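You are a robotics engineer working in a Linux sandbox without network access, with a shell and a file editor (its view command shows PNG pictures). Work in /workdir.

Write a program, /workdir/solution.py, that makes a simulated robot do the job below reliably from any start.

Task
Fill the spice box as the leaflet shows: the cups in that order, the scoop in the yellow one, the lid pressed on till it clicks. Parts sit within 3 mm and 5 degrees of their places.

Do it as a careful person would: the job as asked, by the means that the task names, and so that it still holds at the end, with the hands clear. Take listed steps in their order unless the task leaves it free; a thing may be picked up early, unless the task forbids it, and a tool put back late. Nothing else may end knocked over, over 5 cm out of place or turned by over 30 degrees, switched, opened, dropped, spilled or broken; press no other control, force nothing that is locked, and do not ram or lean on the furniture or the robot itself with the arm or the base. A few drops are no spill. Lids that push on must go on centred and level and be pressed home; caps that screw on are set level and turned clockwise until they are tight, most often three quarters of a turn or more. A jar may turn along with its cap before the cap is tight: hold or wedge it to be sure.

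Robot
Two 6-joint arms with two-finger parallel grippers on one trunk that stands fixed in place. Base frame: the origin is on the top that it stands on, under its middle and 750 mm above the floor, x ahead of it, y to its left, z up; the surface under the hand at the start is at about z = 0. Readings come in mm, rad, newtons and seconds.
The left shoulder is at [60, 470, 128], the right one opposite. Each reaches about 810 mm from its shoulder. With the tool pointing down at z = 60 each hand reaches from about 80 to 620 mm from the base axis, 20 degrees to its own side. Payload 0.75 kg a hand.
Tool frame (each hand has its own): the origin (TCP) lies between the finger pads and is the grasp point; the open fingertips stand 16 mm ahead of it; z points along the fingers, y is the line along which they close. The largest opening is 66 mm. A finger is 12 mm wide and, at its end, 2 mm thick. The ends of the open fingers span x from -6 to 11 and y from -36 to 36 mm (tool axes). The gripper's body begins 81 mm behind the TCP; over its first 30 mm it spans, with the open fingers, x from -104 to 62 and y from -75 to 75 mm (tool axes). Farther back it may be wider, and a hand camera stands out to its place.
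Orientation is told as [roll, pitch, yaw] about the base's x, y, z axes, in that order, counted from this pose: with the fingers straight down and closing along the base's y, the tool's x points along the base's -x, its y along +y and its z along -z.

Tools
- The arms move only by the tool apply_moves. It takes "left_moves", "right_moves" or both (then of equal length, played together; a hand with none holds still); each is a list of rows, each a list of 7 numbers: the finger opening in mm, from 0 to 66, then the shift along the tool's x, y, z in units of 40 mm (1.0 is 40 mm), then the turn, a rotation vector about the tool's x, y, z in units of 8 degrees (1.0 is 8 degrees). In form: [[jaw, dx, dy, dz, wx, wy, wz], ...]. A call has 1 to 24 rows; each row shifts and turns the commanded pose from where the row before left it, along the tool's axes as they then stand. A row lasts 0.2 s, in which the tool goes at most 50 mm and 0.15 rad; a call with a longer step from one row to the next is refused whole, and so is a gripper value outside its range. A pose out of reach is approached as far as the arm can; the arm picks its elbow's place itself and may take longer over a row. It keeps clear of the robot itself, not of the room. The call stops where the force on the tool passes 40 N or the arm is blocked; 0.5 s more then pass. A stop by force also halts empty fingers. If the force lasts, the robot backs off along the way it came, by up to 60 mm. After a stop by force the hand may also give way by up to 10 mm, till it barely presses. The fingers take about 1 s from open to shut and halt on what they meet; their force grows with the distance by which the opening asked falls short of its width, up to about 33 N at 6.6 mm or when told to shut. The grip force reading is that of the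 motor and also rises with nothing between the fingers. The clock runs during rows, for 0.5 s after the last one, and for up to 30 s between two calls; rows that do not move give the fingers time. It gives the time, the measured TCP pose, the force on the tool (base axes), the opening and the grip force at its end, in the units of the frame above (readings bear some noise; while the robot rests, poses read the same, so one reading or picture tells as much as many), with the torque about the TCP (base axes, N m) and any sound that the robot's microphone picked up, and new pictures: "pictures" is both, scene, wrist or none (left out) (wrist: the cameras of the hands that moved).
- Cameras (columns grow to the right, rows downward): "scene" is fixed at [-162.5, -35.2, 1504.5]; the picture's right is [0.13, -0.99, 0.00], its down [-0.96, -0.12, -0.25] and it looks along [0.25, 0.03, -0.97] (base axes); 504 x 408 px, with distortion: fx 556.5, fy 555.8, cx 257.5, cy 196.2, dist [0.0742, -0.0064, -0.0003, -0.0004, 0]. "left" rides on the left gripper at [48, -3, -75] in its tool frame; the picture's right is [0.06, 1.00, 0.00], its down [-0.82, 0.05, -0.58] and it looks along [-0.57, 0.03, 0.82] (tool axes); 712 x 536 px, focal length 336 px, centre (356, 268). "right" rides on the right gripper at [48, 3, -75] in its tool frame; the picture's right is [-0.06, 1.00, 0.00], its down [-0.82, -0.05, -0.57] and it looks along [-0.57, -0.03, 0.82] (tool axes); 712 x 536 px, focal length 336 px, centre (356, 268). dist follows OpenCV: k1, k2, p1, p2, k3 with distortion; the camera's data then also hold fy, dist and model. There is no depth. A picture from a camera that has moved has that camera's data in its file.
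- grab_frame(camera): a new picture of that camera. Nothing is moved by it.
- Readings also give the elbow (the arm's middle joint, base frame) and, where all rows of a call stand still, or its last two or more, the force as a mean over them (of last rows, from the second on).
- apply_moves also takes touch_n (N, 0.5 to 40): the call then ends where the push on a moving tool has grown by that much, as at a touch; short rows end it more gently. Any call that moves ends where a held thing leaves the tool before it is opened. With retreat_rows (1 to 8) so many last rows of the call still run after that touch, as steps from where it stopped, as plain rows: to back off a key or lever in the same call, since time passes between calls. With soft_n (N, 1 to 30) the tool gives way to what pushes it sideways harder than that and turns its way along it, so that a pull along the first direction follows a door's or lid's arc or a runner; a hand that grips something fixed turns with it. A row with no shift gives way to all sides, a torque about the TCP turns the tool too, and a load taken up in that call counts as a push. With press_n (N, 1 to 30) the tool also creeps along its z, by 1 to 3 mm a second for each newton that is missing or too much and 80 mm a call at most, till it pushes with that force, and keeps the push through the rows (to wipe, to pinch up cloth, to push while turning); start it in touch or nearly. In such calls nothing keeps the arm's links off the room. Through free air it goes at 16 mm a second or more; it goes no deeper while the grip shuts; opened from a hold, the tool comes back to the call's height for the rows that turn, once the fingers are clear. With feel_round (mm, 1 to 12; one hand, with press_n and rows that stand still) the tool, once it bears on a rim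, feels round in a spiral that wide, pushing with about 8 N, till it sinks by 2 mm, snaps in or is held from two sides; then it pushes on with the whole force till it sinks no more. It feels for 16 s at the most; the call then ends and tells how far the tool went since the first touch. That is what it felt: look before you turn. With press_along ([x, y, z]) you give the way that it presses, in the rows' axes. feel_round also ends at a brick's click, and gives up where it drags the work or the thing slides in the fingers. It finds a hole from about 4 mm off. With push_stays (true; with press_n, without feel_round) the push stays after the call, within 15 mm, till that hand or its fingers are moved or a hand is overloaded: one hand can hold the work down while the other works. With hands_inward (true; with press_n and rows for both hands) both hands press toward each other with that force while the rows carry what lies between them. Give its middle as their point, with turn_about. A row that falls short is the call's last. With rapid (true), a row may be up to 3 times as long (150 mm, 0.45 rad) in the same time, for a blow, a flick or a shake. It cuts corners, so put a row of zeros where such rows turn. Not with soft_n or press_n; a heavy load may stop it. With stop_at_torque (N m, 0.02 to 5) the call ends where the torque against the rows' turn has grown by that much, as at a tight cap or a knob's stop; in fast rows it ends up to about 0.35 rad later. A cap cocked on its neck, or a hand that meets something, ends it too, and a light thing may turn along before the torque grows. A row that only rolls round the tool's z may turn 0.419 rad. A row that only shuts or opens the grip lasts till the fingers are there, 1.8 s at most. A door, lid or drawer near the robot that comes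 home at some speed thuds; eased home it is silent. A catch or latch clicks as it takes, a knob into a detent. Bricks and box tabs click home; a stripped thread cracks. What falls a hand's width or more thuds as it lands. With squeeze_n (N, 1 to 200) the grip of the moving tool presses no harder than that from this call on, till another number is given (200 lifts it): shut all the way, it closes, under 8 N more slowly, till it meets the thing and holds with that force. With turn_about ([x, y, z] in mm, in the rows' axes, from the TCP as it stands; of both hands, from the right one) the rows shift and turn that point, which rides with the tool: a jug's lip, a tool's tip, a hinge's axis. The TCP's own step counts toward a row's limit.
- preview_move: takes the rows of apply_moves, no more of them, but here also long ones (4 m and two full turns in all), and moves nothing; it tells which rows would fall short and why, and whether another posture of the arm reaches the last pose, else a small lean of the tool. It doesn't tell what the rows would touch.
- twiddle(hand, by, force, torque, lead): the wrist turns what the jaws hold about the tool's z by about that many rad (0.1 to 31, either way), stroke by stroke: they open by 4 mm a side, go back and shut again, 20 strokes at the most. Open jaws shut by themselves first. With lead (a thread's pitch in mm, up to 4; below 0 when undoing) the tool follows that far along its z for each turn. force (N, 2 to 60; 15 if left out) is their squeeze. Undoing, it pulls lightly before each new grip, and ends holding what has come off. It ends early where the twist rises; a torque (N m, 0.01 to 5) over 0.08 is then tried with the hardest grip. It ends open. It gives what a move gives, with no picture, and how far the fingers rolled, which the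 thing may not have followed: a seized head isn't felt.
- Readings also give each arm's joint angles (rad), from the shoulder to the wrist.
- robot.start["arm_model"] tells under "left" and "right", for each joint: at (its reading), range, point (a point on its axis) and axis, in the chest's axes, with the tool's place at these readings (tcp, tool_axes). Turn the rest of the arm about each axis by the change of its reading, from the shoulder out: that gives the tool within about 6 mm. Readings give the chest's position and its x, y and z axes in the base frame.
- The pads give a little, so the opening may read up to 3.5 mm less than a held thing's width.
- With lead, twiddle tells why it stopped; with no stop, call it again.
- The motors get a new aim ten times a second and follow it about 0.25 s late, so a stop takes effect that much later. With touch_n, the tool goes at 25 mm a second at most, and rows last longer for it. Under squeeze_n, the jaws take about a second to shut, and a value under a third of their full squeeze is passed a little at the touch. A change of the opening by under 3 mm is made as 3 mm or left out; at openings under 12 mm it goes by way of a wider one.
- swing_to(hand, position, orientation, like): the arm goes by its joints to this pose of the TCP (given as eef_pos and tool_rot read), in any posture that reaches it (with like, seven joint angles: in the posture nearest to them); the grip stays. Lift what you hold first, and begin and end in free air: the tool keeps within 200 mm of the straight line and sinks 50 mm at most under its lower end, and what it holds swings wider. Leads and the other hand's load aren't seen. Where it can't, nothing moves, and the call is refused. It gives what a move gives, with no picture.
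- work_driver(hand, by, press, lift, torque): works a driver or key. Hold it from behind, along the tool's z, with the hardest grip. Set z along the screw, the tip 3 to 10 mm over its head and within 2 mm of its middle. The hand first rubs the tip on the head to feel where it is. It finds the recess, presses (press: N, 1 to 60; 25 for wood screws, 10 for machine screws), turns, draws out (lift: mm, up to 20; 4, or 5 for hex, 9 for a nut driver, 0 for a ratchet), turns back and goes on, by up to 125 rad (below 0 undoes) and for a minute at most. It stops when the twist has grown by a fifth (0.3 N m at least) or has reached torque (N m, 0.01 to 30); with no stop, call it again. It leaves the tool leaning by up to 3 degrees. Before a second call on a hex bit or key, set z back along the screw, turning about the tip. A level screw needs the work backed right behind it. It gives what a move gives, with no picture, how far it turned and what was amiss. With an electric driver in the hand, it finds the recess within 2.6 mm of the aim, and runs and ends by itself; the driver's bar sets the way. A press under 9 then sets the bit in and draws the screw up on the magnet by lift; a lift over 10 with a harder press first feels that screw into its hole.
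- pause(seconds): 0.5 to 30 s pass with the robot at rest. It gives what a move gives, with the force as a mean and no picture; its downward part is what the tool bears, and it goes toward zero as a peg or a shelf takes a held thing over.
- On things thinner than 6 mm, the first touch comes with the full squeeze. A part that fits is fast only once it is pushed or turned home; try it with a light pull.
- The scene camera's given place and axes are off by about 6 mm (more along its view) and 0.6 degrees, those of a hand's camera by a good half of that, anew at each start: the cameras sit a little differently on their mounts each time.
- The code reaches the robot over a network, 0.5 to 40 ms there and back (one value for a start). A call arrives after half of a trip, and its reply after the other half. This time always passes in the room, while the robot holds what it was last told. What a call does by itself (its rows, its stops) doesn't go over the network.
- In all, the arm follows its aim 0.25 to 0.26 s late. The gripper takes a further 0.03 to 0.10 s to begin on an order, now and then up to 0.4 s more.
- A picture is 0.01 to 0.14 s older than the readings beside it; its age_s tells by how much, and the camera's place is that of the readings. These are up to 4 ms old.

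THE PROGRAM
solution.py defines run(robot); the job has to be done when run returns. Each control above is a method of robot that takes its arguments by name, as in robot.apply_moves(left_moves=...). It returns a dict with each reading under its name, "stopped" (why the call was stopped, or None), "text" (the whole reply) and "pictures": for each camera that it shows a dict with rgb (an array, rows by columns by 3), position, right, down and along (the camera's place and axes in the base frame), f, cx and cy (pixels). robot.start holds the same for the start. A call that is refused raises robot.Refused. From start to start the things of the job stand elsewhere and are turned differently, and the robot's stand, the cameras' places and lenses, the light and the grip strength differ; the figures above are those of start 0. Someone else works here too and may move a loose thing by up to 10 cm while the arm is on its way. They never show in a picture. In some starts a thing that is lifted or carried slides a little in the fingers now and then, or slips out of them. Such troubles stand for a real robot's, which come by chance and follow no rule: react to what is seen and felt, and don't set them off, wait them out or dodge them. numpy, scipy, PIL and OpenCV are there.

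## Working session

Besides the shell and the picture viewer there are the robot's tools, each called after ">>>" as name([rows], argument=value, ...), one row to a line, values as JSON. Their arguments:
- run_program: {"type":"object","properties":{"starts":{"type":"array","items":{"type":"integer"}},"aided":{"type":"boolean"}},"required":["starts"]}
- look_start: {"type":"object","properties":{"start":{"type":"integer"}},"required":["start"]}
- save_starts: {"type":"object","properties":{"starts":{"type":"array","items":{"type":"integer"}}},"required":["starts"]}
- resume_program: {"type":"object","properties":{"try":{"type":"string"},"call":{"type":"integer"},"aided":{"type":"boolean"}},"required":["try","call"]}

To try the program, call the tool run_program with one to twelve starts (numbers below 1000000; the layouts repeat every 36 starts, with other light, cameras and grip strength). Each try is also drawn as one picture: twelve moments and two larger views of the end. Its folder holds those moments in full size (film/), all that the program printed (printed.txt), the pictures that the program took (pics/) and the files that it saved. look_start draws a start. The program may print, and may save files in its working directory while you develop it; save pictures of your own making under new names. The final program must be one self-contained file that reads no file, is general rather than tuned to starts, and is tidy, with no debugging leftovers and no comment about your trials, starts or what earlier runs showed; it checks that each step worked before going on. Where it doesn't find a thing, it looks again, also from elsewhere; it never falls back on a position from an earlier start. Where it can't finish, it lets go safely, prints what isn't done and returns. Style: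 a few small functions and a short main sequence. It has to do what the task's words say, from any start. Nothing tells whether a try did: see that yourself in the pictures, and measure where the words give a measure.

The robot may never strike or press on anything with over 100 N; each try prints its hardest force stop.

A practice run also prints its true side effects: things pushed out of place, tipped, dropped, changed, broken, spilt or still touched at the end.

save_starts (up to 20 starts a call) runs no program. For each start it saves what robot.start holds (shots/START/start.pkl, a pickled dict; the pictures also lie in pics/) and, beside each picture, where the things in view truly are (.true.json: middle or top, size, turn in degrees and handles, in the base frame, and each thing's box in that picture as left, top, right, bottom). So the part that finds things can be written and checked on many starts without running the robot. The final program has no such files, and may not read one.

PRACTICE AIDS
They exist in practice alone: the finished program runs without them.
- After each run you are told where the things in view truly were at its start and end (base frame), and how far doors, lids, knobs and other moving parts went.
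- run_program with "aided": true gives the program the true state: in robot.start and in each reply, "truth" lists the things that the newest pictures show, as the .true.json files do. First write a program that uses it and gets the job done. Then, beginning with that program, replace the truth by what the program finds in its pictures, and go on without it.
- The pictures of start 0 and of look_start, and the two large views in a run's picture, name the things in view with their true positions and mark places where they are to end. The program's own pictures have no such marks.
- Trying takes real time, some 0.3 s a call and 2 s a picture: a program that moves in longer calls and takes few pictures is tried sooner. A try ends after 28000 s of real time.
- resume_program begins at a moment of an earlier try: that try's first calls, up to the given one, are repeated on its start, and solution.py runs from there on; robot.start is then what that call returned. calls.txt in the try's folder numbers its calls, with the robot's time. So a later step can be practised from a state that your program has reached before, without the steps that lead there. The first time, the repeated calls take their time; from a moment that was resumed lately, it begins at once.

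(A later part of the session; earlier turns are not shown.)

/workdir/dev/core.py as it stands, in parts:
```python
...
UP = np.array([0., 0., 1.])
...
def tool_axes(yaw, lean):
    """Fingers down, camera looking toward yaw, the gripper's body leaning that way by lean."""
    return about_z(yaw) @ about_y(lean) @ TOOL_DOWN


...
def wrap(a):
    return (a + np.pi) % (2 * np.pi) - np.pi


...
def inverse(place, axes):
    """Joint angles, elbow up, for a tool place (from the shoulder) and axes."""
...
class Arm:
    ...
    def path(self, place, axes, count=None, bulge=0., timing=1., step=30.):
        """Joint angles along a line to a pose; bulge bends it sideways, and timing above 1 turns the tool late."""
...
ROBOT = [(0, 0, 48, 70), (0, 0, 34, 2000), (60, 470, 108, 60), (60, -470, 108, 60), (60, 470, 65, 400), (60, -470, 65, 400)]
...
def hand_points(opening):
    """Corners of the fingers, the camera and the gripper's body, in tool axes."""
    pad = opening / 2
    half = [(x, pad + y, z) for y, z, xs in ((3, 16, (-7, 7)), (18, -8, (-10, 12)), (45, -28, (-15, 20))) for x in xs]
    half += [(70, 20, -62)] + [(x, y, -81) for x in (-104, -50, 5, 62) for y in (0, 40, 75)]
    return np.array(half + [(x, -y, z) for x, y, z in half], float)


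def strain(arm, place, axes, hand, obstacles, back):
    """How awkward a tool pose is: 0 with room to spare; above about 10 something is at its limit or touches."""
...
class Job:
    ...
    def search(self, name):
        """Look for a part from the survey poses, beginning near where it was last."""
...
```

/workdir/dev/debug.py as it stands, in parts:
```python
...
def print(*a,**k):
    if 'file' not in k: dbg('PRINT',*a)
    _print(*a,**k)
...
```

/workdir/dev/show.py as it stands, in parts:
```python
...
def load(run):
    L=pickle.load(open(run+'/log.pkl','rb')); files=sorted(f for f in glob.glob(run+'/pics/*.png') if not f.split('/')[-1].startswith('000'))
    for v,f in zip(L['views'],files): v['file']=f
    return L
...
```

```bash
cd /workdir; cat src/p5_job.py
```

```text
# ---------------------------------------------------------------- the job

# Survey poses of an arm, in degrees and mm: its bearing inward, the wrist's reach, the camera's bearing, the lean.
SURVEY = [(15, 290, -60, 20), (15, 290, 90, 20), (15, 420, 115, 0), (15, 420, -25, 20),
          (45, 420, 5, 20), (45, 420, 145, 0), (45, 290, 120, 20), (45, 290, -30, 20),
          (70, 290, -5, 20), (70, 290, 145, 20), (70, 420, 170, 0), (70, 420, 30, 20)]
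REST = (5, 330, 5, 0)
PARTS = [*SLOTS, 'scoop', 'lid']
LAST_CUP = list(SLOTS)[-1]


def lookout(arm, bearing, reach, yaw, lean):
    """The tool's pose for a line of SURVEY."""
    axes = tool_axes(-arm.side * np.radians(yaw), np.radians(lean))
    wrist = at_height(arm.shoulder, 250 + HAND) + reach * heading(-arm.side * np.radians(bearing))
    return wrist + HAND * axes[:, 2], axes


def slot(name):
    """A part's pose in the filled box, from the middle of the box's foot.

    The yaw of a ring cup is the hand's: toward that middle, with one finger turned clear of the cup before it.
    """
    seat = SEAT[kind_of(name)] * UP
    if SLOTS.get(name) is None:
        return Pose(seat, SCOOP_YAW if name == 'scoop' else None)
    bearing = np.radians(SLOTS[name])
    return Pose(seat + RING_RADIUS * heading(bearing), bearing + np.radians(180 if name == LAST_CUP else 189))


class Job:
    """What is known of the table, and the steps of the work."""

    def __init__(self, robot):
        self.arms = [Arm(robot, 'left'), Arm(robot, 'right')]
        self.at_work = set(self.arms)      # arms that are away from their rest
        self.loose = {}                    # poses of the box and of the parts outside it
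        self.seated = {}                   # poses of the parts in the box, from its middle
        self.lost = {'box', *PARTS}        # what has to be looked for
        self.in_hand = None                # the name, the plan and the foot (tool axes) of the part last gripped

    # -- getting about

    @property
    def box(self):
        return self.loose['box'].place

    def obstacles(self, *but):
        parts = [(*pose.place[:2], *np.add(SIZE[kind_of(name)], [100 * (name in self.lost), 0]))
                 for name, pose in self.loose.items() if name not in but]
        return np.array(ROBOT + parts, float)

    def back(self):
        """The x that the hands keep in front of; the leaflet stands behind it."""
        return self.box[0] + 110 if 'box' in self.loose else np.inf

    def clear(self, arm):
        """Lift an empty hand over everything on the table."""
        lacking = 105 - arm.pose()[0][2]
        if lacking > 10:
            arm.rise(lacking)
        if arm.opening < 66:
            arm.grip(66)
        arm.renew_aim()

    def rest(self, arm):
        if arm in self.at_work:
            self.clear(arm)
            arm.follow(best_route(arm, *lookout(arm, *REST), self.obstacles(), self.back()))
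            self.at_work.discard(arm)

    def travel(self, arm, place, axes):
        """Take an empty hand to a pose, with the other arm out of the way."""
        for other in self.at_work - {arm}:
            self.rest(other)
        self.at_work.add(arm)
        self.clear(arm)
        arm.follow(best_route(arm, place, axes, self.obstacles(), self.back()))

    # -- finding things

    def floor(self, name, place):
        """The height that a part's foot has at a place."""
        inside = name != 'box' and 'box' in self.loose and apart(place, self.box) < 89
        return SEAT[kind_of(name)] if inside else 0.

    def record(self, name, pose):
        self.loose[name] = Pose(at_height(pose.place, self.floor(name, pose.place)), pose.yaw if name == 'scoop' else None)
        self.seated.pop(name, None)
        self.lost.discard(name)

    def pose_of(self, name):
        if name in self.seated:
            return Pose(self.box + self.seated[name].place, self.seated[name].yaw)
        return self.loose[name]

    def note(self, views, wanted=None):
        """Take the poses of loose parts from pictures; the wanted one may be in the box. Gives the names seen."""
        sightings = [s for view in views for kind in SIZE for s in sight(view, kind)]
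        if wanted in PARTS:
            sightings += [s for view in views for s in sight(view, kind_of(wanted), SEAT[kind_of(wanted)])]
        sightings = [s for s in sightings if abs(s.pose.place[2] - self.floor(s.name, s.pose.place)) < 7]
        seen = set()
        for name in {s.name for s in sightings} - set(self.seated):
            group = agreeing(sightings, name, 6)
            best = max(group, key=lambda s: s.match.score * s.match.seen / np.linalg.norm(s.view.place - s.pose.place))
            if best.match.score > .6 or len(group) > 1:
                self.record(name, best.pose)
                seen.add(name)
        return seen

    def survey(self):
        """Look over the table with both hands, calibrate the arms by those pictures and find the parts."""
        views = []
        for arm in self.arms:
            for line in SURVEY:
                self.travel(arm, *lookout(arm, *line))
                views.append(arm.look())
        for kinds, spread, within in ((('cup', 'lid'), (15, 15, .06, 0), 70), (RIMS, (4, 2.5, .01, 0), 8)):
            sightings = [s for view in views for kind in kinds for s in sight(view, kind, 0., spread)]
            groups = [agreeing(sightings, name, within) for name in (*SLOTS, 'lid', 'box')]
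            if sum(len(group) > 2 for group in groups) < 4:
                raise Failure('too few parts in sight to calibrate by')
            calibrate(self.arms, [group for group in groups if len(group) > 1])
            for view in views:
                view.update()
        self.note(views)

    def search(self, name):
        """Look for a part from the survey poses, beginning near where it was last."""
        last = self.loose[name].place if name in self.loose else np.array([250., 0., 0.])
        lookouts = [(arm, *lookout(arm, *line)) for arm in self.arms for line in SURVEY]
        for arm, place, axes in sorted(lookouts, key=lambda l: apart(l[1] - 60 * l[2][:, 0], last)):
            self.travel(arm, place, axes)
            if name in self.note([arm.look()], name):
                break
        else:
            raise Failure(f'the {name} is nowhere to be seen')
        place, yaw = self.loose[name]
        if name not in ('box', 'lid') and apart(place, self.box + slot(name).place) < 6:
            self.seated[name] = Pose(self.loose.pop(name).place - self.box, yaw)

    def find_box(self, view):
        """The box's place in a close picture, by its rim and the cups in it."""
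        parts = [('box', np.zeros(3))] + [('cup', pose.place) for name, pose in self.seated.items() if name in SLOTS]
        rough = fit(view, outline(*parts), self.box, (2.5, 1, .002, 0), 14).place
        matches = [fit(view, outline(part), rough, (1.5, 1, 0, 0)) for part in parts]
        weights = [max(match.score - .33, 0) * match.seen ** 2 * SIZE[kind][0] for match, (kind, _) in zip(matches, parts)]
        if sum(weights) < .5:
            self.lost.add('box')
            raise Trouble('the box is not where it was')
        middle = np.average([match.place for match in matches], 0, weights)
        self.record('box', Pose(middle, None))
        return middle

    def inspect(self, view, name):
        """Measure anew where the parts in the box sit; the named one has to be seen there."""
        middle = self.find_box(view)
        rim = fit(view, outline(('box', np.zeros(3))), middle, (1, 1, 0, 0), 6)
        middle = (middle + 2 * rim.place) / 3 if rim.score > .4 else middle
        for part, pose in list(self.seated.items()):
            found = track(view, part, Pose(middle + pose.place, pose.yaw))
            if found:
                self.seated[part] = Pose(at_height(found.place - middle, pose.place[2]), found.yaw)
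            elif part == name:
                self.record(name, self.pose_of(name))
                self.lost.add(name)
                raise Trouble(f'the {name} is not in its place')

    def look_again(self, arm, name):
        """Check a part's pose from close by; gives how far it was off."""
        before, view = self.pose_of(name), arm.look()
        if name in self.seated:
            self.inspect(view, name)
        else:
            seen, found = self.note([view]), track(view, name, before)
            if found:
                self.record(name, found)
            elif name not in seen:
                self.lost.add(name)
                return np.inf
        after = self.pose_of(name)
        return apart(before.place, after.place) + (20 * abs(wrap(after.yaw - before.yaw)) if name == 'scoop' else 0)

    # -- places in the box

    def goal(self, name):
        """Where a part is to sit, from the box's middle; the scoop goes halfway with the cup that it lies in."""
        return slot(name).place + (at_height(self.seated['turmeric'].place, 0) / 2 if name == 'scoop' else 0)

    def off_by(self, name):
        """How far a seated part is from its slot, as a share of what is allowed."""
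        pose = self.seated[name]
        turned = abs(wrap(pose.yaw - SCOOP_YAW)) if name == 'scoop' else 0
        return max(apart(pose.place, self.goal(name)) / 3, turned / np.radians(5))

    def roomiest(self, name):
        """The place near a cup's slot that leaves most room to the wall and to the cups around."""
        goal = slot(name).place
        others = np.array([pose.place[:2] for part, pose in self.seated.items() if part != name]).reshape(-1, 2)

        def merit(shift):
            place = goal[:2] + shift
            room = min(58.5 - np.hypot(*place), *(np.hypot(*(others - place).T) - 56), 1.2)
            return room - .25 * np.hypot(*shift)

        return goal + at_height(max(product(np.arange(-2, 2.1, .25), repeat=2), key=merit), 0)

    # -- handling

    def plan(self, name):
        """How to take a part to its slot, or to a free spot first where no arm can do both ends well."""
        kind, source, target = kind_of(name), self.pose_of(name), Pose(self.box + slot(name).place, slot(name).yaw)
        at_source = self.obstacles(name, 'box' if source.place[2] else None)
        at_box, around, lean_cost = self.obstacles(name, 'box'), self.obstacles(name), 40 if name == LAST_CUP else 6
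        best = direct_plan(self.arms, kind, source, target, (at_source, at_box), self.back(), lean_cost)
        total = best.cost
        if total > 12 and name not in self.seated:
            for place in free_spots(kind, around, self.box):
                spot = Pose(place, target.yaw if kind == 'scoop' else None)
                first = direct_plan(self.arms, kind, source, spot, (at_source, around), self.back())
                cost = first.cost + 8 + (apart(place, source.place) + apart(place, target.place)) / 200
                if cost < total:
                    cost += direct_plan(self.arms, kind, spot, target, (around, at_box), self.back(), lean_cost).cost
                    best, total = (first, cost) if cost < total else (best, total)
        if total > 100:
            raise Failure(f'the {name} is out of reach')
        return best

    def approach(self, name, plan):
        """Bring the fingers down to a part, looking twice on the way; gives False if it isn't where the plan had it."""
        grasp, arm, kind = plan.grasp, plan.grasp.arm, plan.grasp.kind

        def stance(above):
            pose = Pose(self.box + slot(name).place, None) if kind == 'rim' else self.pose_of(name)
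            yaw = pose.yaw + grasp.flip if kind == 'scoop' else plan.pick_yaw
            place, axes = grasp_pose(grasp, pose.place, yaw)
            return place + above * UP, axes

        floor = self.pose_of(name).place[2]
        self.travel(arm, *stance(110 - stance(0)[0][2]))
        if self.look_again(arm, name) > 15:
            return False
        arm.move(*stance(max(SIZE[kind_of(name)][1], 46 - floor if floor else 0) - TIP_HEIGHT[kind] + 16), step=14)
        if self.look_again(arm, name) > 5:
            return False
        opening = min(OPENING[kind], GRIP_WIDTH[kind] + 7) if floor and kind != 'lid' else OPENING[kind]
        if opening < 66:
            arm.grip(opening)
        if not arm.glide(*stance(0), level=.7 if floor else 1.):
            raise Trouble(f'the fingers are blocked over the {name}')
        return True

    def grip(self, name, plan):
        """Shut the fingers on a part; gives its foot in tool axes."""
        arm, kind, pose = plan.grasp.arm, plan.grasp.kind, self.pose_of(name)
        self.in_hand = name, plan, None
        arm.grip(0, SQUEEZE[kind])
        if abs(arm.read('finger_gap') - GRIP_WIDTH[kind]) > 2.5:
            raise Trouble(f'the fingers missed the {name}')
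        arm.held_width, (place, axes) = arm.read('finger_gap'), arm.pose()
        self.in_hand = name, plan, (pose.place - place) @ axes * [1, 0, 1]
        self.record(name, pose)
        return self.in_hand[2]

    def carry(self, name, plan, foot):
        """Lift a gripped part and take it over the plan's target."""
        arm, axes = plan.grasp.arm, tool_axes(plan.put_yaw, plan.grasp.lean)
        arm.rise(CARRY_HEIGHT - arm.point(foot)[2])
        arm.renew_aim()
        place = at_height(plan.target.place, CARRY_HEIGHT) - axes @ foot
        arm.follow(best_route(arm, place, axes, self.obstacles(name), self.back(), SIZE[kind_of(name)][0]))
        arm.move(place - (CARRY_HEIGHT - 55) * UP, axes, 8)

    def park(self, name, plan, foot):
        """Set a gripped part on the free spot that is the plan's target."""
        arm, axes = plan.grasp.arm, tool_axes(plan.put_yaw, plan.grasp.lean)
        self.carry(name, plan, foot)
        arm.move(plan.target.place + 14 * UP - axes @ foot, axes, 10)
        arm.glide(plan.target.place, axes, foot, level=3)
        arm.grip(OPENING[plan.grasp.kind])
        self.record(name, Pose(plan.target.place, plan.put_yaw - plan.grasp.flip))

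    def line_up(self, arm, name, foot):
        """Hold a part level over its slot, by eye; gives its foot anew, the tool's axes and the box's middle."""
        for _ in range(4):
            view = arm.look()
            foot, tilt = held(view, kind_of(name), foot)
            middle, axes = self.find_box(view), turn(-tilt) @ arm.pose()[1]
            target = middle + at_height(slot(name).place, 54)
            if np.linalg.norm(tilt) < .03 and apart(target, arm.point(foot)) < 5:
                break
            arm.move(target - axes @ foot, axes, 6)
        return foot, axes, middle

    def seat(self, arm, name, foot):
        """Lower a held part into its slot."""
        goal = self.goal(name) + .5 * UP
        entry = at_height(self.roomiest(name) if name in SLOTS else goal, 37)
        for _ in range(3):
            foot, axes, middle = self.line_up(arm, name, foot)
            if arm.glide(middle + entry, axes, foot, high=2.5, step=6) and arm.glide(middle + goal, axes, foot, .8):
                return
            arm.rise(56 - arm.point(foot)[2], 8)
        raise Trouble(f'the {name} does not go in')

    def transfer(self, name):
        """One go at taking a part to its slot, or nearer to it."""
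        plan, was_seated = self.plan(name), name in self.seated
        if not self.approach(name, plan):
            return
        arm, foot = plan.grasp.arm, self.grip(name, plan)
        if was_seated:
            for above in (3, .5):
                arm.glide(self.box + self.goal(name) + above * UP, tool_axes(plan.put_yaw, plan.grasp.lean), foot)
        elif plan.target.place[2]:
            self.carry(name, plan, foot)
            self.seat(arm, name, foot)
        else:
            self.park(name, plan, foot)
            return
        if name == 'lid':
            press_home(arm)
        arm.grip(GRIP_WIDTH[plan.grasp.kind] + 5.5)
        del self.loose[name]
        self.seated[name] = slot(name)
        self.clear(arm)
        if name != 'lid':
            self.inspect(arm.look(), name)

    def nudge(self, name):
        """Slide a seated cup to its slot by spreading the fingers inside its rim."""
        off = self.seated[name].place - slot(name).place
        place = Pose(self.box + slot(name).place, np.arctan2(off[1], off[0]) + np.pi / 2)
        plan = direct_plan(self.arms, 'rim', place, place, [self.obstacles('box')] * 2, self.back())
        if self.approach(name, plan):
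            arm = plan.grasp.arm
            arm.grip(GRIP_WIDTH['rim'])
            arm.grip(OPENING['rim'])
            self.clear(arm)
            self.inspect(arm.look(), name)

    def recover(self):
        """After trouble: park what a hand still holds; what it has lost has to be looked for."""
        for arm in (arm for arm in self.arms if arm.opening == 0):
            name, plan, foot = self.in_hand
            if arm.held_width is None:
                arm.grip(GRIP_WIDTH[plan.grasp.kind] + 5.5)
                self.record(name, Pose(arm.pose()[0], 0.))
                self.lost.add(name)
                continue
            around, choices = self.obstacles(name), []
            for place in free_spots(plan.grasp.kind, around, self.box):
                cost, yaw = best_yaw(plan.grasp, Pose(place, None), around, self.back())
                choices.append(Plan(cost + apart(place, arm.pose()[0]) / 100, plan.grasp, 0, yaw, Pose(place, None)))
            self.park(name, min(choices, key=lambda choice: choice.cost), foot)

    def next_step(self, name, leeway):
        """What has to be done next for a part to sit in the box, and those before it; None if nothing."""
        for part in ('box', *PARTS[:PARTS.index(name) + 1]):
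            if part in self.lost:
                return self.search, part
            if part != 'box' and part not in self.seated:
                return self.transfer, part
        covered = {'scoop': ['turmeric'], 'lid': PARTS}.get(name, [])
        worst = max((part for part in self.seated if part not in covered), key=self.off_by, default=None)
        if worst and self.off_by(worst) > leeway:
            return self.nudge if worst in SLOTS else self.transfer, worst

    def put_in(self, name):
        """Go on until a part sits in its slot."""
        for attempt in range(14):
            try:
                self.recover()
                step = self.next_step(name, .62 if attempt < 5 else .9)
                if step is None:
                    return
                step[0](step[1])
            except Trouble as trouble:
                print(f'{name}: {trouble}')
        raise Failure(f'the {name} could not be put in its place')

    def withdraw(self):
        """Put down whatever is held and take both hands away."""
        for _ in range(3):
            try:
                self.recover()
                for arm in self.arms:
                    self.rest(arm)
                return
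            except Trouble as trouble:
                print(f'withdrawing: {trouble}')


def held(view, kind, foot):
    """The held part's foot (tool axes) and its tilt, as the picture shows them; hides the part in the view."""
    place, axes = view.arm.pose(view.q)
    if kind == 'scoop':
        return foot, np.zeros(3)
    shape = outline((kind, np.zeros(3)))
    match = fit(view, shape, place + axes @ foot, (2, 3, .06, 0), 20)
    if match.score < .33 or np.linalg.norm(match.turned) > .25:
        raise Trouble(f'the {kind} is not as it should be in the fingers')
    if kind == 'cup':
        body = np.vstack([shape.points, shape.points * [1, 1, 0]]) * [1.08, 1.08, 1]
        view.hide(match.place + body @ turn(match.turned).T)
    return (match.place - place) @ axes, match.turned


def press_home(arm):
    """Press the held lid down, harder and harder, till it clicks."""
    def clicked():
        return 'snap' in arm.heard or 'click' in arm.heard

    for force in range(6, 36, 3):
        if not clicked():
            arm.press(force)
    arm.press(0)
    if not clicked():
        raise Trouble('the lid does not click')


def run(robot):
    job, to_do = Job(robot), list(PARTS)
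    try:
        job.survey()
        while to_do:
            job.put_in(to_do[0])
            to_do.pop(0)
    except (Trouble, Failure, robot.Refused) as reason:
        print(f'Stopped: {reason}. Not done: {", ".join(to_do)}.')
    job.withdraw()
```

```bash
cd /workdir; cat dev/build.sh; cat dev/debug.py; cat dev/sum.sh; python3 - <<'E'
import pickle,re,collections
P=pickle.load(open('runs/019_start31/prev.pkl','rb'))
print(len(P))
for p in P[:3]: print(p)
c=collections.Counter(re.sub(r'[-\d.]+','#',p[3])[:200] for p in P)
for k,v in c.most_common(20): print(v,k)
E
```

```text
#!/bin/bash
cd /workdir; cat src/p1_head.py src/p2_arm.py src/p3_view.py src/p4_plan.py src/p5_job.py > dev/core.py
if [ "$1" = final ]; then cp dev/core.py solution.py; else cat dev/core.py dev/debug.py > solution.py; fi
python3 -m py_compile solution.py && wc -l dev/core.py
python3 dev/lint.py


# ================================================================ development only
import pickle, traceback, functools, os
np.set_printoptions(precision=2,suppress=True,linewidth=220)
_OUT=open('out.txt','w'); _S={'t':0,'n':0,'truth':{},'depth':0,'views':[],'moves':[]}
def dbg(*a): print('%4.0f #%d'%(_S['t'],_S['n']),' '*_S['depth'],*a,file=_OUT,flush=True)
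_print=print
def print(*a,**k):
    if 'file' not in k: dbg('PRINT',*a)
    _print(*a,**k)
class _Robot:
    def __init__(s,r): s.r=r; s.start=r.start; s.Refused=r.Refused; s.take(r.start)
    def take(s,o):
        _S['t']=o.get('t',_S['t'])
        for t in o.get('truth') or []: _S['truth'][t['name'].replace('spice ','').replace('box lid','lid').replace(' cup','')]=t
    def __getattr__(s,k):
        def f(**a):
            o=getattr(s.r,k)(**a); _S['n']+=1; s.take(o)
            for key in('stopped','heard'):
                if o.get(key): dbg('!!',key,o[key])
            for key in o:
                if 'reach' in key or 'short' in key: dbg('!!',key,o[key])
            return o
        return f
def _wrap(owner,name,show,always=False):
    g=owner if isinstance(owner,dict) else None
    f=g[name] if g else getattr(owner,name)
    @functools.wraps(f)
    def w(*a,**k):
        if always: dbg('>',name,*[x for x in a if isinstance(x,str)])
        _S['depth']+=always
        try: r=f(*a,**k)
        finally: _S['depth']-=always
        if show:
            try: m=show(r,*a,**k)
            except Exception as e: m=['(debug failed)',repr(e)]
            if m: dbg(name,*m)
        return r
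    if g: g[name]=w
    else: setattr(owner,name,w)
def _T(n):
    t=_S['truth'].get(n); return None if t is None else np.array([*t['centre'][:2],t['centre'][2]-SIZE[kind_of(n)][1]/2])
def _rel():
    b=_T('box'); o=[]
    for n in PARTS:
        if _T(n) is not None and b is not None and apart(_T(n),b)<89: o.append('%s%s%s'%(n[:4],(_T(n)-b-slot(n).place).round(1),'' if not _S['truth'][n]['tilt'] else 't%d'%_S['truth'][n]['tilt'])+(' yaw %d'%_S['truth'][n]['yaw'] if n=='scoop' else ''))
    return ' '.join(o)
def _look(v,arm):
    _S['views'].append(dict(n=_S['n'],arm=arm.name,errors=arm.errors.copy(),gap=arm.read('finger_gap'),q=v.q,pic=dict(f=v.f,cx=v.middle[0]+.5,cy=v.middle[1]+.5),truth=dict(_S['truth']),fits=[],t=_S['t']))
    v.log=_S['views'][-1]; return ['view',len(_S['views'])-1,arm.name]
def _fit(m,view,shape,place,spread,reach=8):
    if hasattr(view,'log') and len(view.log['fits'])<80: view.log['fits'].append((shape,place,spread,reach,m))
    if reach in(14,20,6) and spread[0]<3 or reach==8 and len(shape.points)==96: return [len(shape.points),'reach',reach,'at',m.place,'shift',m.place-place,'tilt',np.degrees(m.turned).round(1),'score %.2f seen %.2f'%(m.score,m.seen)]
def _follow(r,arm,path,insist=False):
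    q=arm.joints(); e=arm.pose(q)[0]-arm.pose(path[-1])[0]; _S['moves'].append((_S['n'],arm.name,insist,arm.aim_sure,arm.held_width,np.array(path),arm.aim.copy(),arm.way.copy(),q))
    return ['~' if insist else '',arm.name[0],len(path),arm.pose()[0].round(1),'e',(about_z(-q[0])@e).round(1),'x',((arm.aim-q-lead(q,arm.way))*1e3).round().astype(int),''.join('-0+'[int(w)+1] for w in arm.way),'F',arm.read('force')]
_wrap(Arm,'glide',lambda r,arm,goal,axes,ahead=np.zeros(3),*x,**k:[r,'miss',(arm.point(ahead)-goal).round(1),'tilt',np.degrees(turn_between(axes,arm.pose()[1])).round(1)])
_wrap(Arm,'press',lambda r,arm,f:[f,arm.heard,arm.pose()[0].round(1),'F',arm.read('force'),(arm.joints()*1e3).round(1)])
_wrap(Arm,'look',_look); _wrap(globals(),'fit',_fit); _wrap(Arm,'follow',_follow)
_wrap(Arm,'grip',lambda r,a,*x:[x,'gap',a.read('finger_gap'),a.read('grasp_force'),a.pose()[0].round(1),'F',a.read('force')])
_wrap(globals(),'calibrate',lambda r,arms,g:[{x[0].name:len(x) for x in g}]+['\n      %s %s %s %s'%(a.name,np.degrees(a.errors[:6]).round(2),a.errors[6:12].round(1),np.degrees(a.errors[12:]).round(2)) for a in arms])
_wrap(Job,'note',lambda r,j,*s:['%s%s'%(n[:4],(j.loose[n].place-(_T(n) if _T(n) is not None else 0))[:2].round(1))+(' yaw %.1f/%s'%(np.degrees(j.loose[n].yaw),_S['truth'].get(n,{}).get('yaw')) if n=='scoop' else '') for n in r] or ['nothing'])
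_wrap(Job,'plan',lambda p,j,n:[n,'cost %.1f'%p.cost,p.grasp.arm.name,'lean',round(np.degrees(p.grasp.lean)),'flip',p.grasp.flip>0,'yaws',np.degrees([p.pick_yaw,p.put_yaw]).round(),'from',j.pose_of(n).place.round(),'to',p.target.place.round()])
_wrap(Job,'inspect',lambda r,j,v,n:[' '.join('%s%s'%(k[:4],(p.place-slot(k).place)[:2].round(1))+(' yaw %.1f'%np.degrees(p.yaw) if k=='scoop' else '') for k,p in j.seated.items()),'\n           TRUE',_rel()])
for _n in('put_in','approach','line_up','search','park','nudge','survey'): _wrap(Job,_n,None,True)
_run=run
def run(robot):
    r=_Robot(robot)
    try: _run(r)
    except Exception as e: dbg(traceback.format_exc()); print('CRASH',repr(e))
    finally:
        dbg('END',_rel())
        for v in _S['views']: v['fits']=[(tuple(s),p,sp,re,tuple(m)) for s,p,sp,re,m in v['fits']]
        pickle.dump(dict(start=robot.start,views=_S['views'],moves=_S['moves']),open('log.pkl','wb'))
#!/bin/bash
# sum.sh RUN : one-screen summary of a batch
for d in /workdir/runs/$1_start*; do echo "== $(basename $d) plans: $(grep -c ' plan ' $d/out.txt) nudges: $(grep -c '> nudge' $d/out.txt) parks: $(grep -c '> park' $d/out.txt) searches: $(grep -c '> search' $d/out.txt) snap at: $(grep -m1 -o 'press [0-9]* snap' $d/out.txt)"; grep -E "PRINT|END|Error" $d/out.txt | cut -c1-220 | sed 's/  */ /g; s/ 0\. *\]/]/g'; done
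680
(array([ 121., -350.,    2.]), np.float64(-0.2792526803190927), np.float64(0.0), "right hand would fall short: row 3 (row 3: the arm would meet the robot's body; short by 84.0 mm and 0.0 rad; no clear posture reaches the last pose from here)")
(array([ 101.5, -344.7,    2. ]), np.float64(-0.2792526803190927), np.float64(0.0), "right hand would fall short: row 3 (row 3: the arm would meet the robot's body; short by 90.0 mm and 0.0 rad; no clear posture reaches the last pose from here)")
(array([ 121., -350.,    2.]), np.float64(0.03490658503988659), np.float64(0.0), "right hand would fall short: row 3 (row 3: the arm would meet the robot's body; short by 85.0 mm and 0.0 rad; no clear posture reaches the last pose from here)")
243 right hand would fall short: row # (row #: the arm would meet the robot's body; short by # mm and # rad; no clear posture reaches the last pose from here)
217 every row is in reach
146 right hand would fall short: row # (row #: the arm would meet the robot's body; short by # mm and # rad; no clear posture reaches the last pose from here; it does with the tool turned by [#, #, #] rad
47 right hand would fall short: row #, # (row #: the arm would meet the robot's body; short by # mm and # rad; no clear posture reaches the last pose from here)
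11 right hand would fall short: row #, # (row #: joint # at its end (# is at the shoulder); short by # mm and # rad; no clear posture reaches the last pose from here; it does with the tool turned by [#, 
8 right hand would fall short: row # (row #: the arm would meet the robot's body; short by # mm and # rad; another posture of the arm reaches the last pose)
5 right hand would fall short: row #, # (row #: joint # at its end (# is at the shoulder); short by # mm and # rad; another posture of the arm reaches the last pose)
2 right hand would fall short: row #, # (row #: the arm would meet the robot's body; short by # mm and # rad; no clear posture reaches the last pose from here; it does with the tool turned by [#, #, #] 
1 right hand would fall short: row #, # (row #: joint # at its end (# is at the shoulder); short by # mm and # rad; no clear posture reaches the last pose from here)
```

```bash
cd /workdir; tail -40 solution.py; cat dev/mock.py | head -150
```

```text
    if not clicked():
        raise Trouble('the lid does not click')


def run(robot):
    job, to_do = Job(robot), list(PARTS)
    try:
        job.survey()
        while to_do:
            job.put_in(to_do[0])
            to_do.pop(0)
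    except (Trouble, Failure, robot.Refused) as reason:
        print(f'Stopped: {reason}. Not done: {", ".join(to_do)}.')
    job.withdraw()


def run(robot):
    import pickle
    job = Job(robot); arm = job.arms[1]
    job.rest(job.arms[0])
    rng = np.random.default_rng(1); out = []
    job.travel(arm, np.array([160., -260., 200.]), tool_axes(np.radians(64), 0))
    p0, R0 = forward(arm.aim); p0 = p0 + arm.shoulder
    def row(p, R, p1, R1):
        return [24., *((p1 - p) @ R / 40), *(np.degrees(turn_between(R, R1)) / 8)]
    for k in range(700):
        if k < 200:
            tips = np.array([[121, -350, 2.], [101.5, -344.7, 2.]][k % 2]); yaw = np.radians(-16 + 18 * (k // 2 % 20)); lean = np.radians([0, 12, 24, 33, 42][k // 40])
        else:
            tips = at_height(arm.shoulder, rng.choice([2., 29.])) + rng.uniform(115, 200) * heading(np.radians(rng.uniform(20, 105)))
            yaw = rng.uniform(-np.pi, np.pi); lean = np.radians(rng.choice([0, 12, 24, 36]))
        R = tool_axes(yaw, lean); p = tips - 16 * R[:, 2]
        if abs(arm.solve(p, R)[5]) > 2.9: continue
        pm = p + 90 * UP; Rm = tool_axes(np.radians(64) + wrap(yaw - np.radians(64)) / 2, 0)
        rows = [row(p0, R0, p0, Rm), row(p0, Rm, pm, R), row(pm, R, p, R)]
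        try:
            r = robot.preview_move(right_moves=np.array(rows).tolist()); out.append((tips, yaw, lean, r['text']))
        except robot.Refused as e:
            out.append((tips, yaw, lean, 'REFUSED ' + str(e)))
    pickle.dump(out, open('prev.pkl', 'wb'))
"""mock.py START [seed] [p_slip]: runs solution.py on an ideal kinematic mock with oracle vision (logic smoke test only)"""
import sys,os,pickle,json,glob,numpy as np
from scipy.spatial.transform import Rotation
D='/tmp/mock/'+sys.argv[1]; os.makedirs(D,exist_ok=True); os.chdir(D)
start_no=int(sys.argv[1]); rng=np.random.default_rng(int(sys.argv[2]) if len(sys.argv)>2 else 0); PS=float(sys.argv[3]) if len(sys.argv)>3 else 0
src=open('/workdir/solution.py').read(); core,_,debug=src.partition('# ================================================================ development only')
G={'__name__':'sol'}; exec(compile(core,'solution.py','exec'),G); globals().update({k:v for k,v in G.items() if not k.startswith('__')})
start=pickle.load(open(f'/workdir/shots/{start_no}/start.pkl','rb')); W={}
for d in [start_no]+[start_no+36*k for k in range(1,4)]:
  for f in glob.glob(f'/workdir/shots/{d}/pics/*.true.json'):
    J=json.load(open(f))
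    for t in (J if isinstance(J,list) else next(v for v in J.values() if isinstance(v,list))):
        n=t['name'].replace('spice ','').replace('box lid','lid').replace(' cup','')
        if n in PARTS+['box']: W[n]=[np.array([*t['centre'][:2],0.]),np.radians(t['yaw'])]
W.setdefault('box',[np.array([310.,75. if start_no==22 else -25.,0.]),0.])
for n in PARTS:
    while n not in W:
        p=np.array([rng.uniform(100,420),rng.uniform(-300,300),0.])
        if all(apart(p,w[0])>SIZE[kind_of(k)][0]+SIZE[kind_of(n)][0]+25 for k,w in W.items()): W[n]=[p,0.]
def floor(n): return SEAT[kind_of(n)] if apart(W[n][0],W['box'][0])<80 else 0.
class Robot:
    class Refused(Exception): pass
    def __init__(s):
        s.start=start; s.t=0; s.A={}
        for h in('left','right'):
            q=Arm(s,h).joints(); s.A[h]=dict(q=q,cmd=forward(q),gap=66.,held=None,side=1 if h=='left' else -1,sh=np.array([60.,470 if h=='left' else -470,128]))
    def reply(s,**k):
        o=dict(t=s.t,stopped=None,truth=[dict(name=n,centre=(w[0]+[0,0,SIZE[kind_of(n)][1]/2]).tolist(),yaw=np.degrees(w[1]),tilt=0) for n,w in W.items()]); o.update(k)
        for h,a in s.A.items():
            p,R=forward(a['q']); sd=a['side']
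            o.update({h+'_eef_pos':(p+a['sh']).tolist(),h+'_tool_rot':Rotation.from_matrix(R@TOOL_DOWN).as_euler('xyz').tolist(),h+'_finger_gap':a['gap'],h+'_force':[0,0,0],h+'_grasp_force':0,h+'_joint angles':np.insert(a['q']*[-sd,1,1,-sd,1,-sd],2,0).tolist()})
        return o
    def pause(s,seconds): s.t+=seconds; return s.reply()
    def grab_frame(s,camera): return dict(pictures={camera:start['pictures'][camera]})
    def swing_to(s,hand,position,orientation,like):
        a=s.A[hand]; a['cmd']=(np.array(position)-a['sh'],Rotation.from_euler('xyz',orientation).as_matrix()@TOOL_DOWN); return s.reply()
    def apply_moves(s,left_moves=None,right_moves=None,squeeze_n=None):
        h='left' if left_moves else 'right'; a=s.A[h]; rows=left_moves or right_moves; assert len(rows)<=24; out={}; s.t+=.5
        slip=rng.integers(len(rows)) if a['held'] and len(rows)>12 and rng.random()<PS else -1
        for k,r in enumerate(rows):
            r=np.array(r); assert np.isfinite(r).all() and 0<=r[0]<=66 and np.linalg.norm(r[1:4])*40<=50 and np.radians(np.linalg.norm(r[4:])*8)<=.15,r
            p,R=a['cmd']; a['cmd']=p,R=p+R@r[1:4]*40,R@turn(np.radians(r[4:]*8)); aim=inverse(p,R); s.t+=.2
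            if np.linalg.norm(forward(aim)[0]-p)>2: print('   mock: out of reach',p+a['sh'])
            q=np.clip(a['q'],aim-lead(a['q'],1),aim-lead(a['q'],-1)); q=np.clip(a['q'],aim-lead(q,1),aim-lead(q,-1)); p,R=forward(q); p=p+a['sh']
            if a['held']:
                n,f,y=a['held']; foot=p+R@f; W[n]=[foot,np.arctan2(R[1,0],R[0,0])+y]; under=floor(n)-foot[2]
                if under>0:
                    q=inverse(p+under*UP-a['sh'],R); W[n][0][2]=floor(n)
                    if n=='lid' and floor(n) and under>9: out['heard']='snap'
            a['q']=q
            if a['held'] and (r[0]>a['gap']+2 or k==slip):
                n=a['held'][0]; a['held']=None; W[n][0][2]=floor(n)
                if k==slip: a['gap']=0; a['cmd']=forward(q); return s.reply(stopped='the held thing left the tool')
                if rng.random()<.15 and n!='lid': W[n][0][:2]+=rng.normal(0,2,2); W[n][1]+=rng.normal(0,.08)
            if not a['held']:
                near=[n for n in PARTS if apart(W[n][0],p+16*R[:,2])<14 and abs((p+16*R[:,2]-W[n][0])[2]-TIP_HEIGHT[kind_of(n)])<7]
                if r[0]==0 and near and a['gap']>GRIP_WIDTH[kind_of(near[-1])]:
                    n=near[-1]; a['gap']=GRIP_WIDTH[kind_of(n)]; a['held']=n,(W[n][0]-p)@R*[1,0,1],W[n][1]-np.arctan2(R[1,0],R[0,0])
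                else:
                    if near and a['gap']==OPENING['rim'] and r[0]==GRIP_WIDTH['rim']: W[near[0]][0]+=R[:,1]*((p-W[near[0]][0])@R[:,1])
                    a['gap']=r[0]
        return s.reply(**out)
def visible(view,n):
    u=view.project(W[n][0]+20*UP); return 20<u[0]<690 and 20<u[1]<500 and apart(view.place,W[n][0])<330
M=lambda p:Fit(p+rng.normal(0,.2,3),np.zeros(3),.7,.8,None,None,None)
G['sight']=lambda view,kind,floor=0.,spread=0,least=0:[Sighting(n,Pose(M(w[0]).place,w[1]),view,M(w[0])) for n,w in W.items() if kind_of(n)==kind and visible(view,n) and abs(w[0][2]-floor)<7]
G['track']=lambda view,n,pose:Pose(M(W[n][0]).place,W[n][1] if n=='scoop' else pose.yaw) if np.linalg.norm(W[n][0]-pose.place)<8 else None
def _fit(view,shape,place,spread,reach=8):
    n=min((n for n in W if (kind_of(n)=='box')==(reach!=20)),key=lambda n:np.linalg.norm(W[n][0]-place))
    return M(W[n][0]) if np.linalg.norm(W[n][0]-place)<10 else M(place)._replace(score=.1)
G['fit']=_fit; G['calibrate']=lambda *a:None
if debug: exec(compile('\n'*core.count('\n')+debug,'solution.py','exec'),G)
R=Robot(); G['run'](R)
print('mock',start_no,'t %.0f'%R.t,'worst %.1f'%max(np.linalg.norm(W[n][0]-W['box'][0]-slot(n).place) for n in PARTS[:-1]),*(['debug failed'] if debug and 'debug failed' in open('out.txt').read() else []))
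```

```bash
cd /workdir; dev/build.sh; cat > dev/pv.py <<'E'
import sys,pickle,re,numpy as np
sys.path.insert(0,'/workdir/dev')
from core import *
np.set_printoptions(precision=2,suppress=True,linewidth=220)
P=pickle.load(open('/workdir/runs/019_start31/prev.pkl','rb'))
class A:
    side=-1; shoulder=np.array([60.,-470,128]); errors=np.zeros(15)
    def solve(s,p,R): return inverse(p-s.shoulder,R)
arm=A()
D=[]
for tips,yaw,lean,t in P:
    R=tool_axes(yaw,lean); p=tips-16*R[:,2]
    m=re.search(r'short by ([\d.]+) mm',t)
    kind='ok' if 'every' in t else 'joint' if 'joint' in t else 'body2' if re.search(r'row \d, \d',t) else 'body'
    D.append(dict(tips=tips,yaw=yaw,lean=lean,p=p,R=R,q=arm.solve(p,R),kind=kind,short=float(m.group(1)) if m else 0,t=t))
if __name__=='__main__':
  for b in (0,1):
    print('handle' if b==0 else 'bowl')
    for lean in (0,12,24,33,42):
        print(lean,' '.join('%d:%s'%(round(np.degrees(d['yaw'])),'ok' if d['kind']=='ok' else d['kind'][0]+('2' if d['kind']=='body2' else '')+'/%d'%d['short']) for d in D[:200] if abs(np.degrees(d['lean'])-lean)<1 and abs(d['tips'][0]-(121,101.5)[b])<.01))
E
python3 dev/pv.py
```

```text
1088 dev/core.py
handle
0 -16:b/84 2:b/85 20:b/84 38:b/84 56:b/35 74:b/28 92:b/62 110:b/84 128:b/85 146:b/84 164:b/84 182:b/83 200:b/83 218:b/68 272:b/55 290:b/66 308:b/82 326:b/84
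12 -16:b/84 2:b/85 20:b/84 38:b/83 56:ok 74:ok 92:b/31 110:b/66 128:b/83 146:b/84 164:b/84 182:b/83 200:b/83 218:b/74 254:b/80 272:b/65 290:b/72 308:b/83 326:b/84
24 -16:b/85 2:b/85 20:b/84 38:b/80 56:ok 74:ok 92:ok 110:b/51 128:b/83 146:b/85 164:b/83 182:b/83 200:b/86 218:b/81 236:b2/15 254:b2/10 272:b/79 290:b/76 308:b/82 326:b/83
33 -16:b/85 2:b/86 20:b/84 38:b/76 56:ok 74:ok 92:ok 110:ok 128:b/82 146:b/85 164:b/83 182:b/83 200:b2/9 218:b2/9 236:b2/22 254:b2/16 272:b2/9 290:b/90 308:b/82 326:b/83
42 -16:b/85 2:b/85 20:b/84 38:ok 56:ok 74:ok 92:ok 110:ok 128:b/81 146:b/85 164:b/84 182:b2/4 200:b2/18 218:b2/24 236:b2/24 254:b2/22 272:b2/23 290:b2/12 308:b/83 326:b/84
bowl
0 -16:b/90 2:b/85 20:b/84 38:b/86 56:b/65 74:b/27 92:b/69 110:b/90 128:b/91 146:b/89 164:b/88 182:b/83 200:b/83 218:b/75 236:b/52 272:b/56 290:b/73 308:b/87 326:b/88
12 -16:b/87 2:b/85 20:b/86 38:b/84 56:b/21 74:ok 92:b/28 110:b/87 128:b/89 146:b/90 164:b/88 182:b/83 200:b/83 218:b/78 236:b/83 272:b/74 290:b/77 308:b/87 326:b/89
24 -16:b/87 2:b/85 20:b/85 38:b/81 56:ok 74:ok 92:ok 110:b/84 128:b/87 146:b/90 164:b/87 182:b/83 200:b/84 218:b/91 236:b2/10 272:b/91 290:b/80 308:b/86 326:b/89
33 -16:b/87 2:b/86 20:b/86 38:b/80 56:ok 74:ok 92:ok 110:ok 128:b/87 146:b/89 164:b/87 182:b/83 200:b2/7 218:b2/13 236:b2/12 254:b2/25 272:b2/8 290:b2/9 308:b/87 326:b/89
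42 -16:b/85 2:b/85 20:b/85 38:b/78 56:ok 74:ok 92:ok 110:ok 128:b/88 146:b/89 164:b/87 182:b/85 200:b2/15 218:b2/25 236:b2/25 254:b2/30 272:b2/25 290:b2/19 308:b2/5 326:b/90
```

```bash
cd /workdir; cat > dev/pv2.py <<'E'
from pv import *
obs=np.array(ROBOT,float)
rows=[]
for d in D:
    if d['kind'] in('joint',): continue
    hand=hand_points(24)
    def cl(p):
        pts=p+hand@d['R'].T
        level=np.hypot(pts[:,:1]-obs[:,0],pts[:,1:2]-obs[:,1])-obs[:,2]
        return np.maximum(level,pts[:,2:]-obs[:,3]).min()
    c=min(cl(d['p']+h*UP) for h in(0,30,60,90))
    s=max(strain(arm,d['p']+h*UP,d['R'],hand,obs,1e9) for h in (0,66))
    rows.append((c,s,d['kind']!='ok',d))
for lo in range(-40,60,5):
    r=[x for x in rows if lo<=x[0]<lo+5]
    print(lo,len(r),'bad',sum(x[2] for x in r))
print()
for lo,hi in ((0,1),(1,3),(3,6),(6,10),(10,15),(15,25),(25,50),(50,1e9)):
    r=[x for x in rows if lo<=x[1]<hi]
    print(lo,hi,len(r),'bad',sum(x[2] for x in r))
for c,s,b,d in rows:
    if b and s<15:
        rel=d['tips']-arm.shoulder; be=np.arctan2(rel[1],rel[0])
        print('cl %.0f s %.1f dist %.0f bear %.0f z %.0f relyaw %.0f lean %.0f'%(c,s,np.hypot(*rel[:2]),np.degrees(be),d['tips'][2],np.degrees(wrap(d['yaw']-be)),np.degrees(d['lean'])),d['kind'],d['short'],d['q'])
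E
cd dev; python3 pv2.py
```

```text
-40 19 bad 19
-35 25 bad 23
-30 30 bad 29
-25 36 bad 36
-20 44 bad 40
-15 69 bad 68
-10 35 bad 34
-5 29 bad 27
0 42 bad 34
5 29 bad 17
10 34 bad 14
15 43 bad 2
20 25 bad 0
25 25 bad 0
30 19 bad 0
35 12 bad 0
40 11 bad 0
45 9 bad 0
50 2 bad 0
55 8 bad 0

0 1 101 bad 3
1 3 17 bad 8
3 6 15 bad 5
6 10 24 bad 14
10 15 16 bad 11
15 25 28 bad 18
25 50 60 bad 46
50 1000000000.0 402 bad 341
cl 14 s 1.1 dist 135 bear 63 z 2 relyaw -25 lean 24 body 80.0 [ 0.93 -0.1   2.56  0.12  1.09  0.19]
cl 3 s 8.4 dist 132 bear 72 z 2 relyaw -34 lean 24 body 81.0 [ 1.02 -0.12  2.59  0.16  1.08  0.25]
cl 3 s 7.9 dist 135 bear 63 z 2 relyaw -43 lean 33 body 84.0 [0.75 0.01 2.52 0.23 1.17 0.25]
cl 15 s 0.6 dist 135 bear 63 z 2 relyaw -25 lean 33 body 76.0 [0.9  0.03 2.48 0.14 1.19 0.15]
cl 10 s 2.7 dist 132 bear 72 z 2 relyaw -34 lean 33 body 80.0 [0.97 0.02 2.5  0.18 1.18 0.19]
cl 10 s 2.7 dist 135 bear 63 z 2 relyaw -43 lean 42 body 84.0 [0.71 0.14 2.44 0.25 1.27 0.2 ]
cl -1 s 12.2 dist 132 bear 72 z 2 relyaw -52 lean 42 body 85.0 [0.78 0.12 2.48 0.3  1.24 0.23]
cl 12 s 1.9 dist 132 bear 72 z 2 relyaw -34 lean 42 body 78.0 [0.94 0.15 2.43 0.19 1.28 0.16]
cl 17 s 0.3 dist 147 bear 52 z 29 relyaw -51 lean 24 body 52.0 [ 0.59 -0.2   2.54  0.24  1.18  0.43]
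cl 8 s 4.2 dist 173 bear 33 z 2 relyaw -74 lean 12 body 27.0 [ 0.35 -0.24  2.64  0.24  0.86  0.9 ]
cl 7 s 5.0 dist 144 bear 31 z 29 relyaw -72 lean 36 body 56.0 [-0.04 -0.11  2.55  0.4   1.24  0.44]
cl -0 s 11.5 dist 120 bear 53 z 29 relyaw -31 lean 36 body 59.0 [ 0.64 -0.06  2.49  0.16  1.33  0.18]
cl 4 s 6.7 dist 141 bear 35 z 2 relyaw -40 lean 24 body 80.0 [ 0.34 -0.11  2.57  0.2   1.07  0.31]
cl 1 s 9.9 dist 119 bear 90 z 29 relyaw 22 lean 36 body 63.0 [ 1.78 -0.05  2.48 -0.11  1.33 -0.13]
cl 5 s 6.0 dist 133 bear 47 z 2 relyaw -32 lean 24 body 83.0 [ 0.6  -0.11  2.58  0.16  1.08  0.24]
cl 7 s 5.3 dist 177 bear 94 z 29 relyaw 104 lean 36 body 30.0 [ 2.34 -0.2   2.65 -0.63  1.1  -0.7 ]
cl -1 s 12.2 dist 132 bear 29 z 29 relyaw -67 lean 36 body 58.0 [-0.07 -0.12  2.56  0.36  1.26  0.39]
cl -0 s 11.5 dist 118 bear 29 z 29 relyaw -20 lean 24 body 56.0 [ 0.35 -0.24  2.58  0.09  1.22  0.15]
cl 3 s 8.1 dist 181 bear 41 z 29 relyaw -115 lean 36 body 32.0 [-0.02 -0.26  2.71  0.71  1.04  0.79]
cl 2 s 9.3 dist 122 bear 47 z 29 relyaw 32 lean 36 body 58.0 [ 1.1  -0.05  2.48 -0.17  1.32 -0.18]
cl 2 s 9.2 dist 124 bear 100 z 2 relyaw -38 lean 36 body 88.0 [1.42 0.04 2.51 0.2  1.2  0.19]
cl 3 s 7.9 dist 163 bear 38 z 29 relyaw -104 lean 24 body 39.0 [ 0.13 -0.38  2.69  0.47  1.01  0.98]
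cl 13 s 1.3 dist 142 bear 38 z 2 relyaw -42 lean 36 body 79.0 [0.31 0.07 2.47 0.24 1.21 0.23]
cl 8 s 11.9 dist 131 bear 40 z 29 relyaw 33 lean 24 body 57.0 [ 0.93 -0.22  2.55 -0.15  1.21 -0.27]
cl -0 s 11.6 dist 159 bear 52 z 2 relyaw -58 lean 12 body 52.0 [ 0.7  -0.25  2.65  0.19  0.9   0.67]
cl 8 s 4.3 dist 167 bear 36 z 29 relyaw -91 lean 36 body 18.0 [-0.02 -0.15  2.59  0.54  1.16  0.6 ]
cl 12 s 1.6 dist 132 bear 21 z 29 relyaw 28 lean 36 body 55.0 [ 0.61 -0.02  2.44 -0.15  1.34 -0.17]
cl 4 s 12.6 dist 165 bear 91 z 2 relyaw 73 lean 24 body 21.0 [ 2.   -0.13  2.59 -0.38  0.99 -0.6 ]
cl -0 s 11.6 dist 137 bear 24 z 2 relyaw 11 lean 0 body 39.0 [ 0.42 -0.47  2.79  0.    0.82 -0.19]
cl 14 s 1.2 dist 135 bear 21 z 2 relyaw 15 lean 12 body 17.0 [ 0.44 -0.28  2.67 -0.05  0.95 -0.17]
cl 15 s 0.7 dist 161 bear 32 z 29 relyaw -75 lean 24 body 26.0 [ 0.13 -0.24  2.58  0.35  1.11  0.66]
cl -2 s 14.0 dist 141 bear 35 z 29 relyaw -47 lean 12 body 56.0 [ 0.42 -0.39  2.64  0.14  1.07  0.55]
cl 13 s 1.3 dist 133 bear 47 z 29 relyaw -25 lean 24 body 53.0 [ 0.65 -0.2   2.54  0.11  1.21  0.2 ]
cl 3 s 8.5 dist 169 bear 38 z 2 relyaw -97 lean 0 body 46.0 [ 0.65 -0.33  2.7   0.    0.78  1.69]
cl 9 s 4.9 dist 169 bear 31 z 29 relyaw -60 lean 0 body 12.0 [ 0.54 -0.43  2.65  0.    0.92  1.04]
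cl -1 s 12.7 dist 166 bear 78 z 2 relyaw -100 lean 36 body 56.0 [ 0.65 -0.09  2.68  0.64  1.01  0.56]
cl 2 s 9.5 dist 123 bear 56 z 29 relyaw 41 lean 36 body 55.0 [ 1.34 -0.07  2.5  -0.21  1.31 -0.23]
cl 3 s 7.7 dist 143 bear 29 z 2 relyaw 53 lean 36 body 84.0 [ 0.94  0.05  2.5  -0.31  1.18 -0.29]
cl 2 s 9.4 dist 167 bear 50 z 2 relyaw -74 lean 12 body 40.0 [ 0.64 -0.26  2.65  0.24  0.87  0.88]
cl 2 s 9.1 dist 169 bear 60 z 2 relyaw -99 lean 36 body 59.0 [ 0.34 -0.08  2.67  0.64  1.01  0.56]
cl 0 s 11.1 dist 173 bear 66 z 29 relyaw -110 lean 36 body 30.0 [ 0.4  -0.25  2.69  0.66  1.08  0.74]
```

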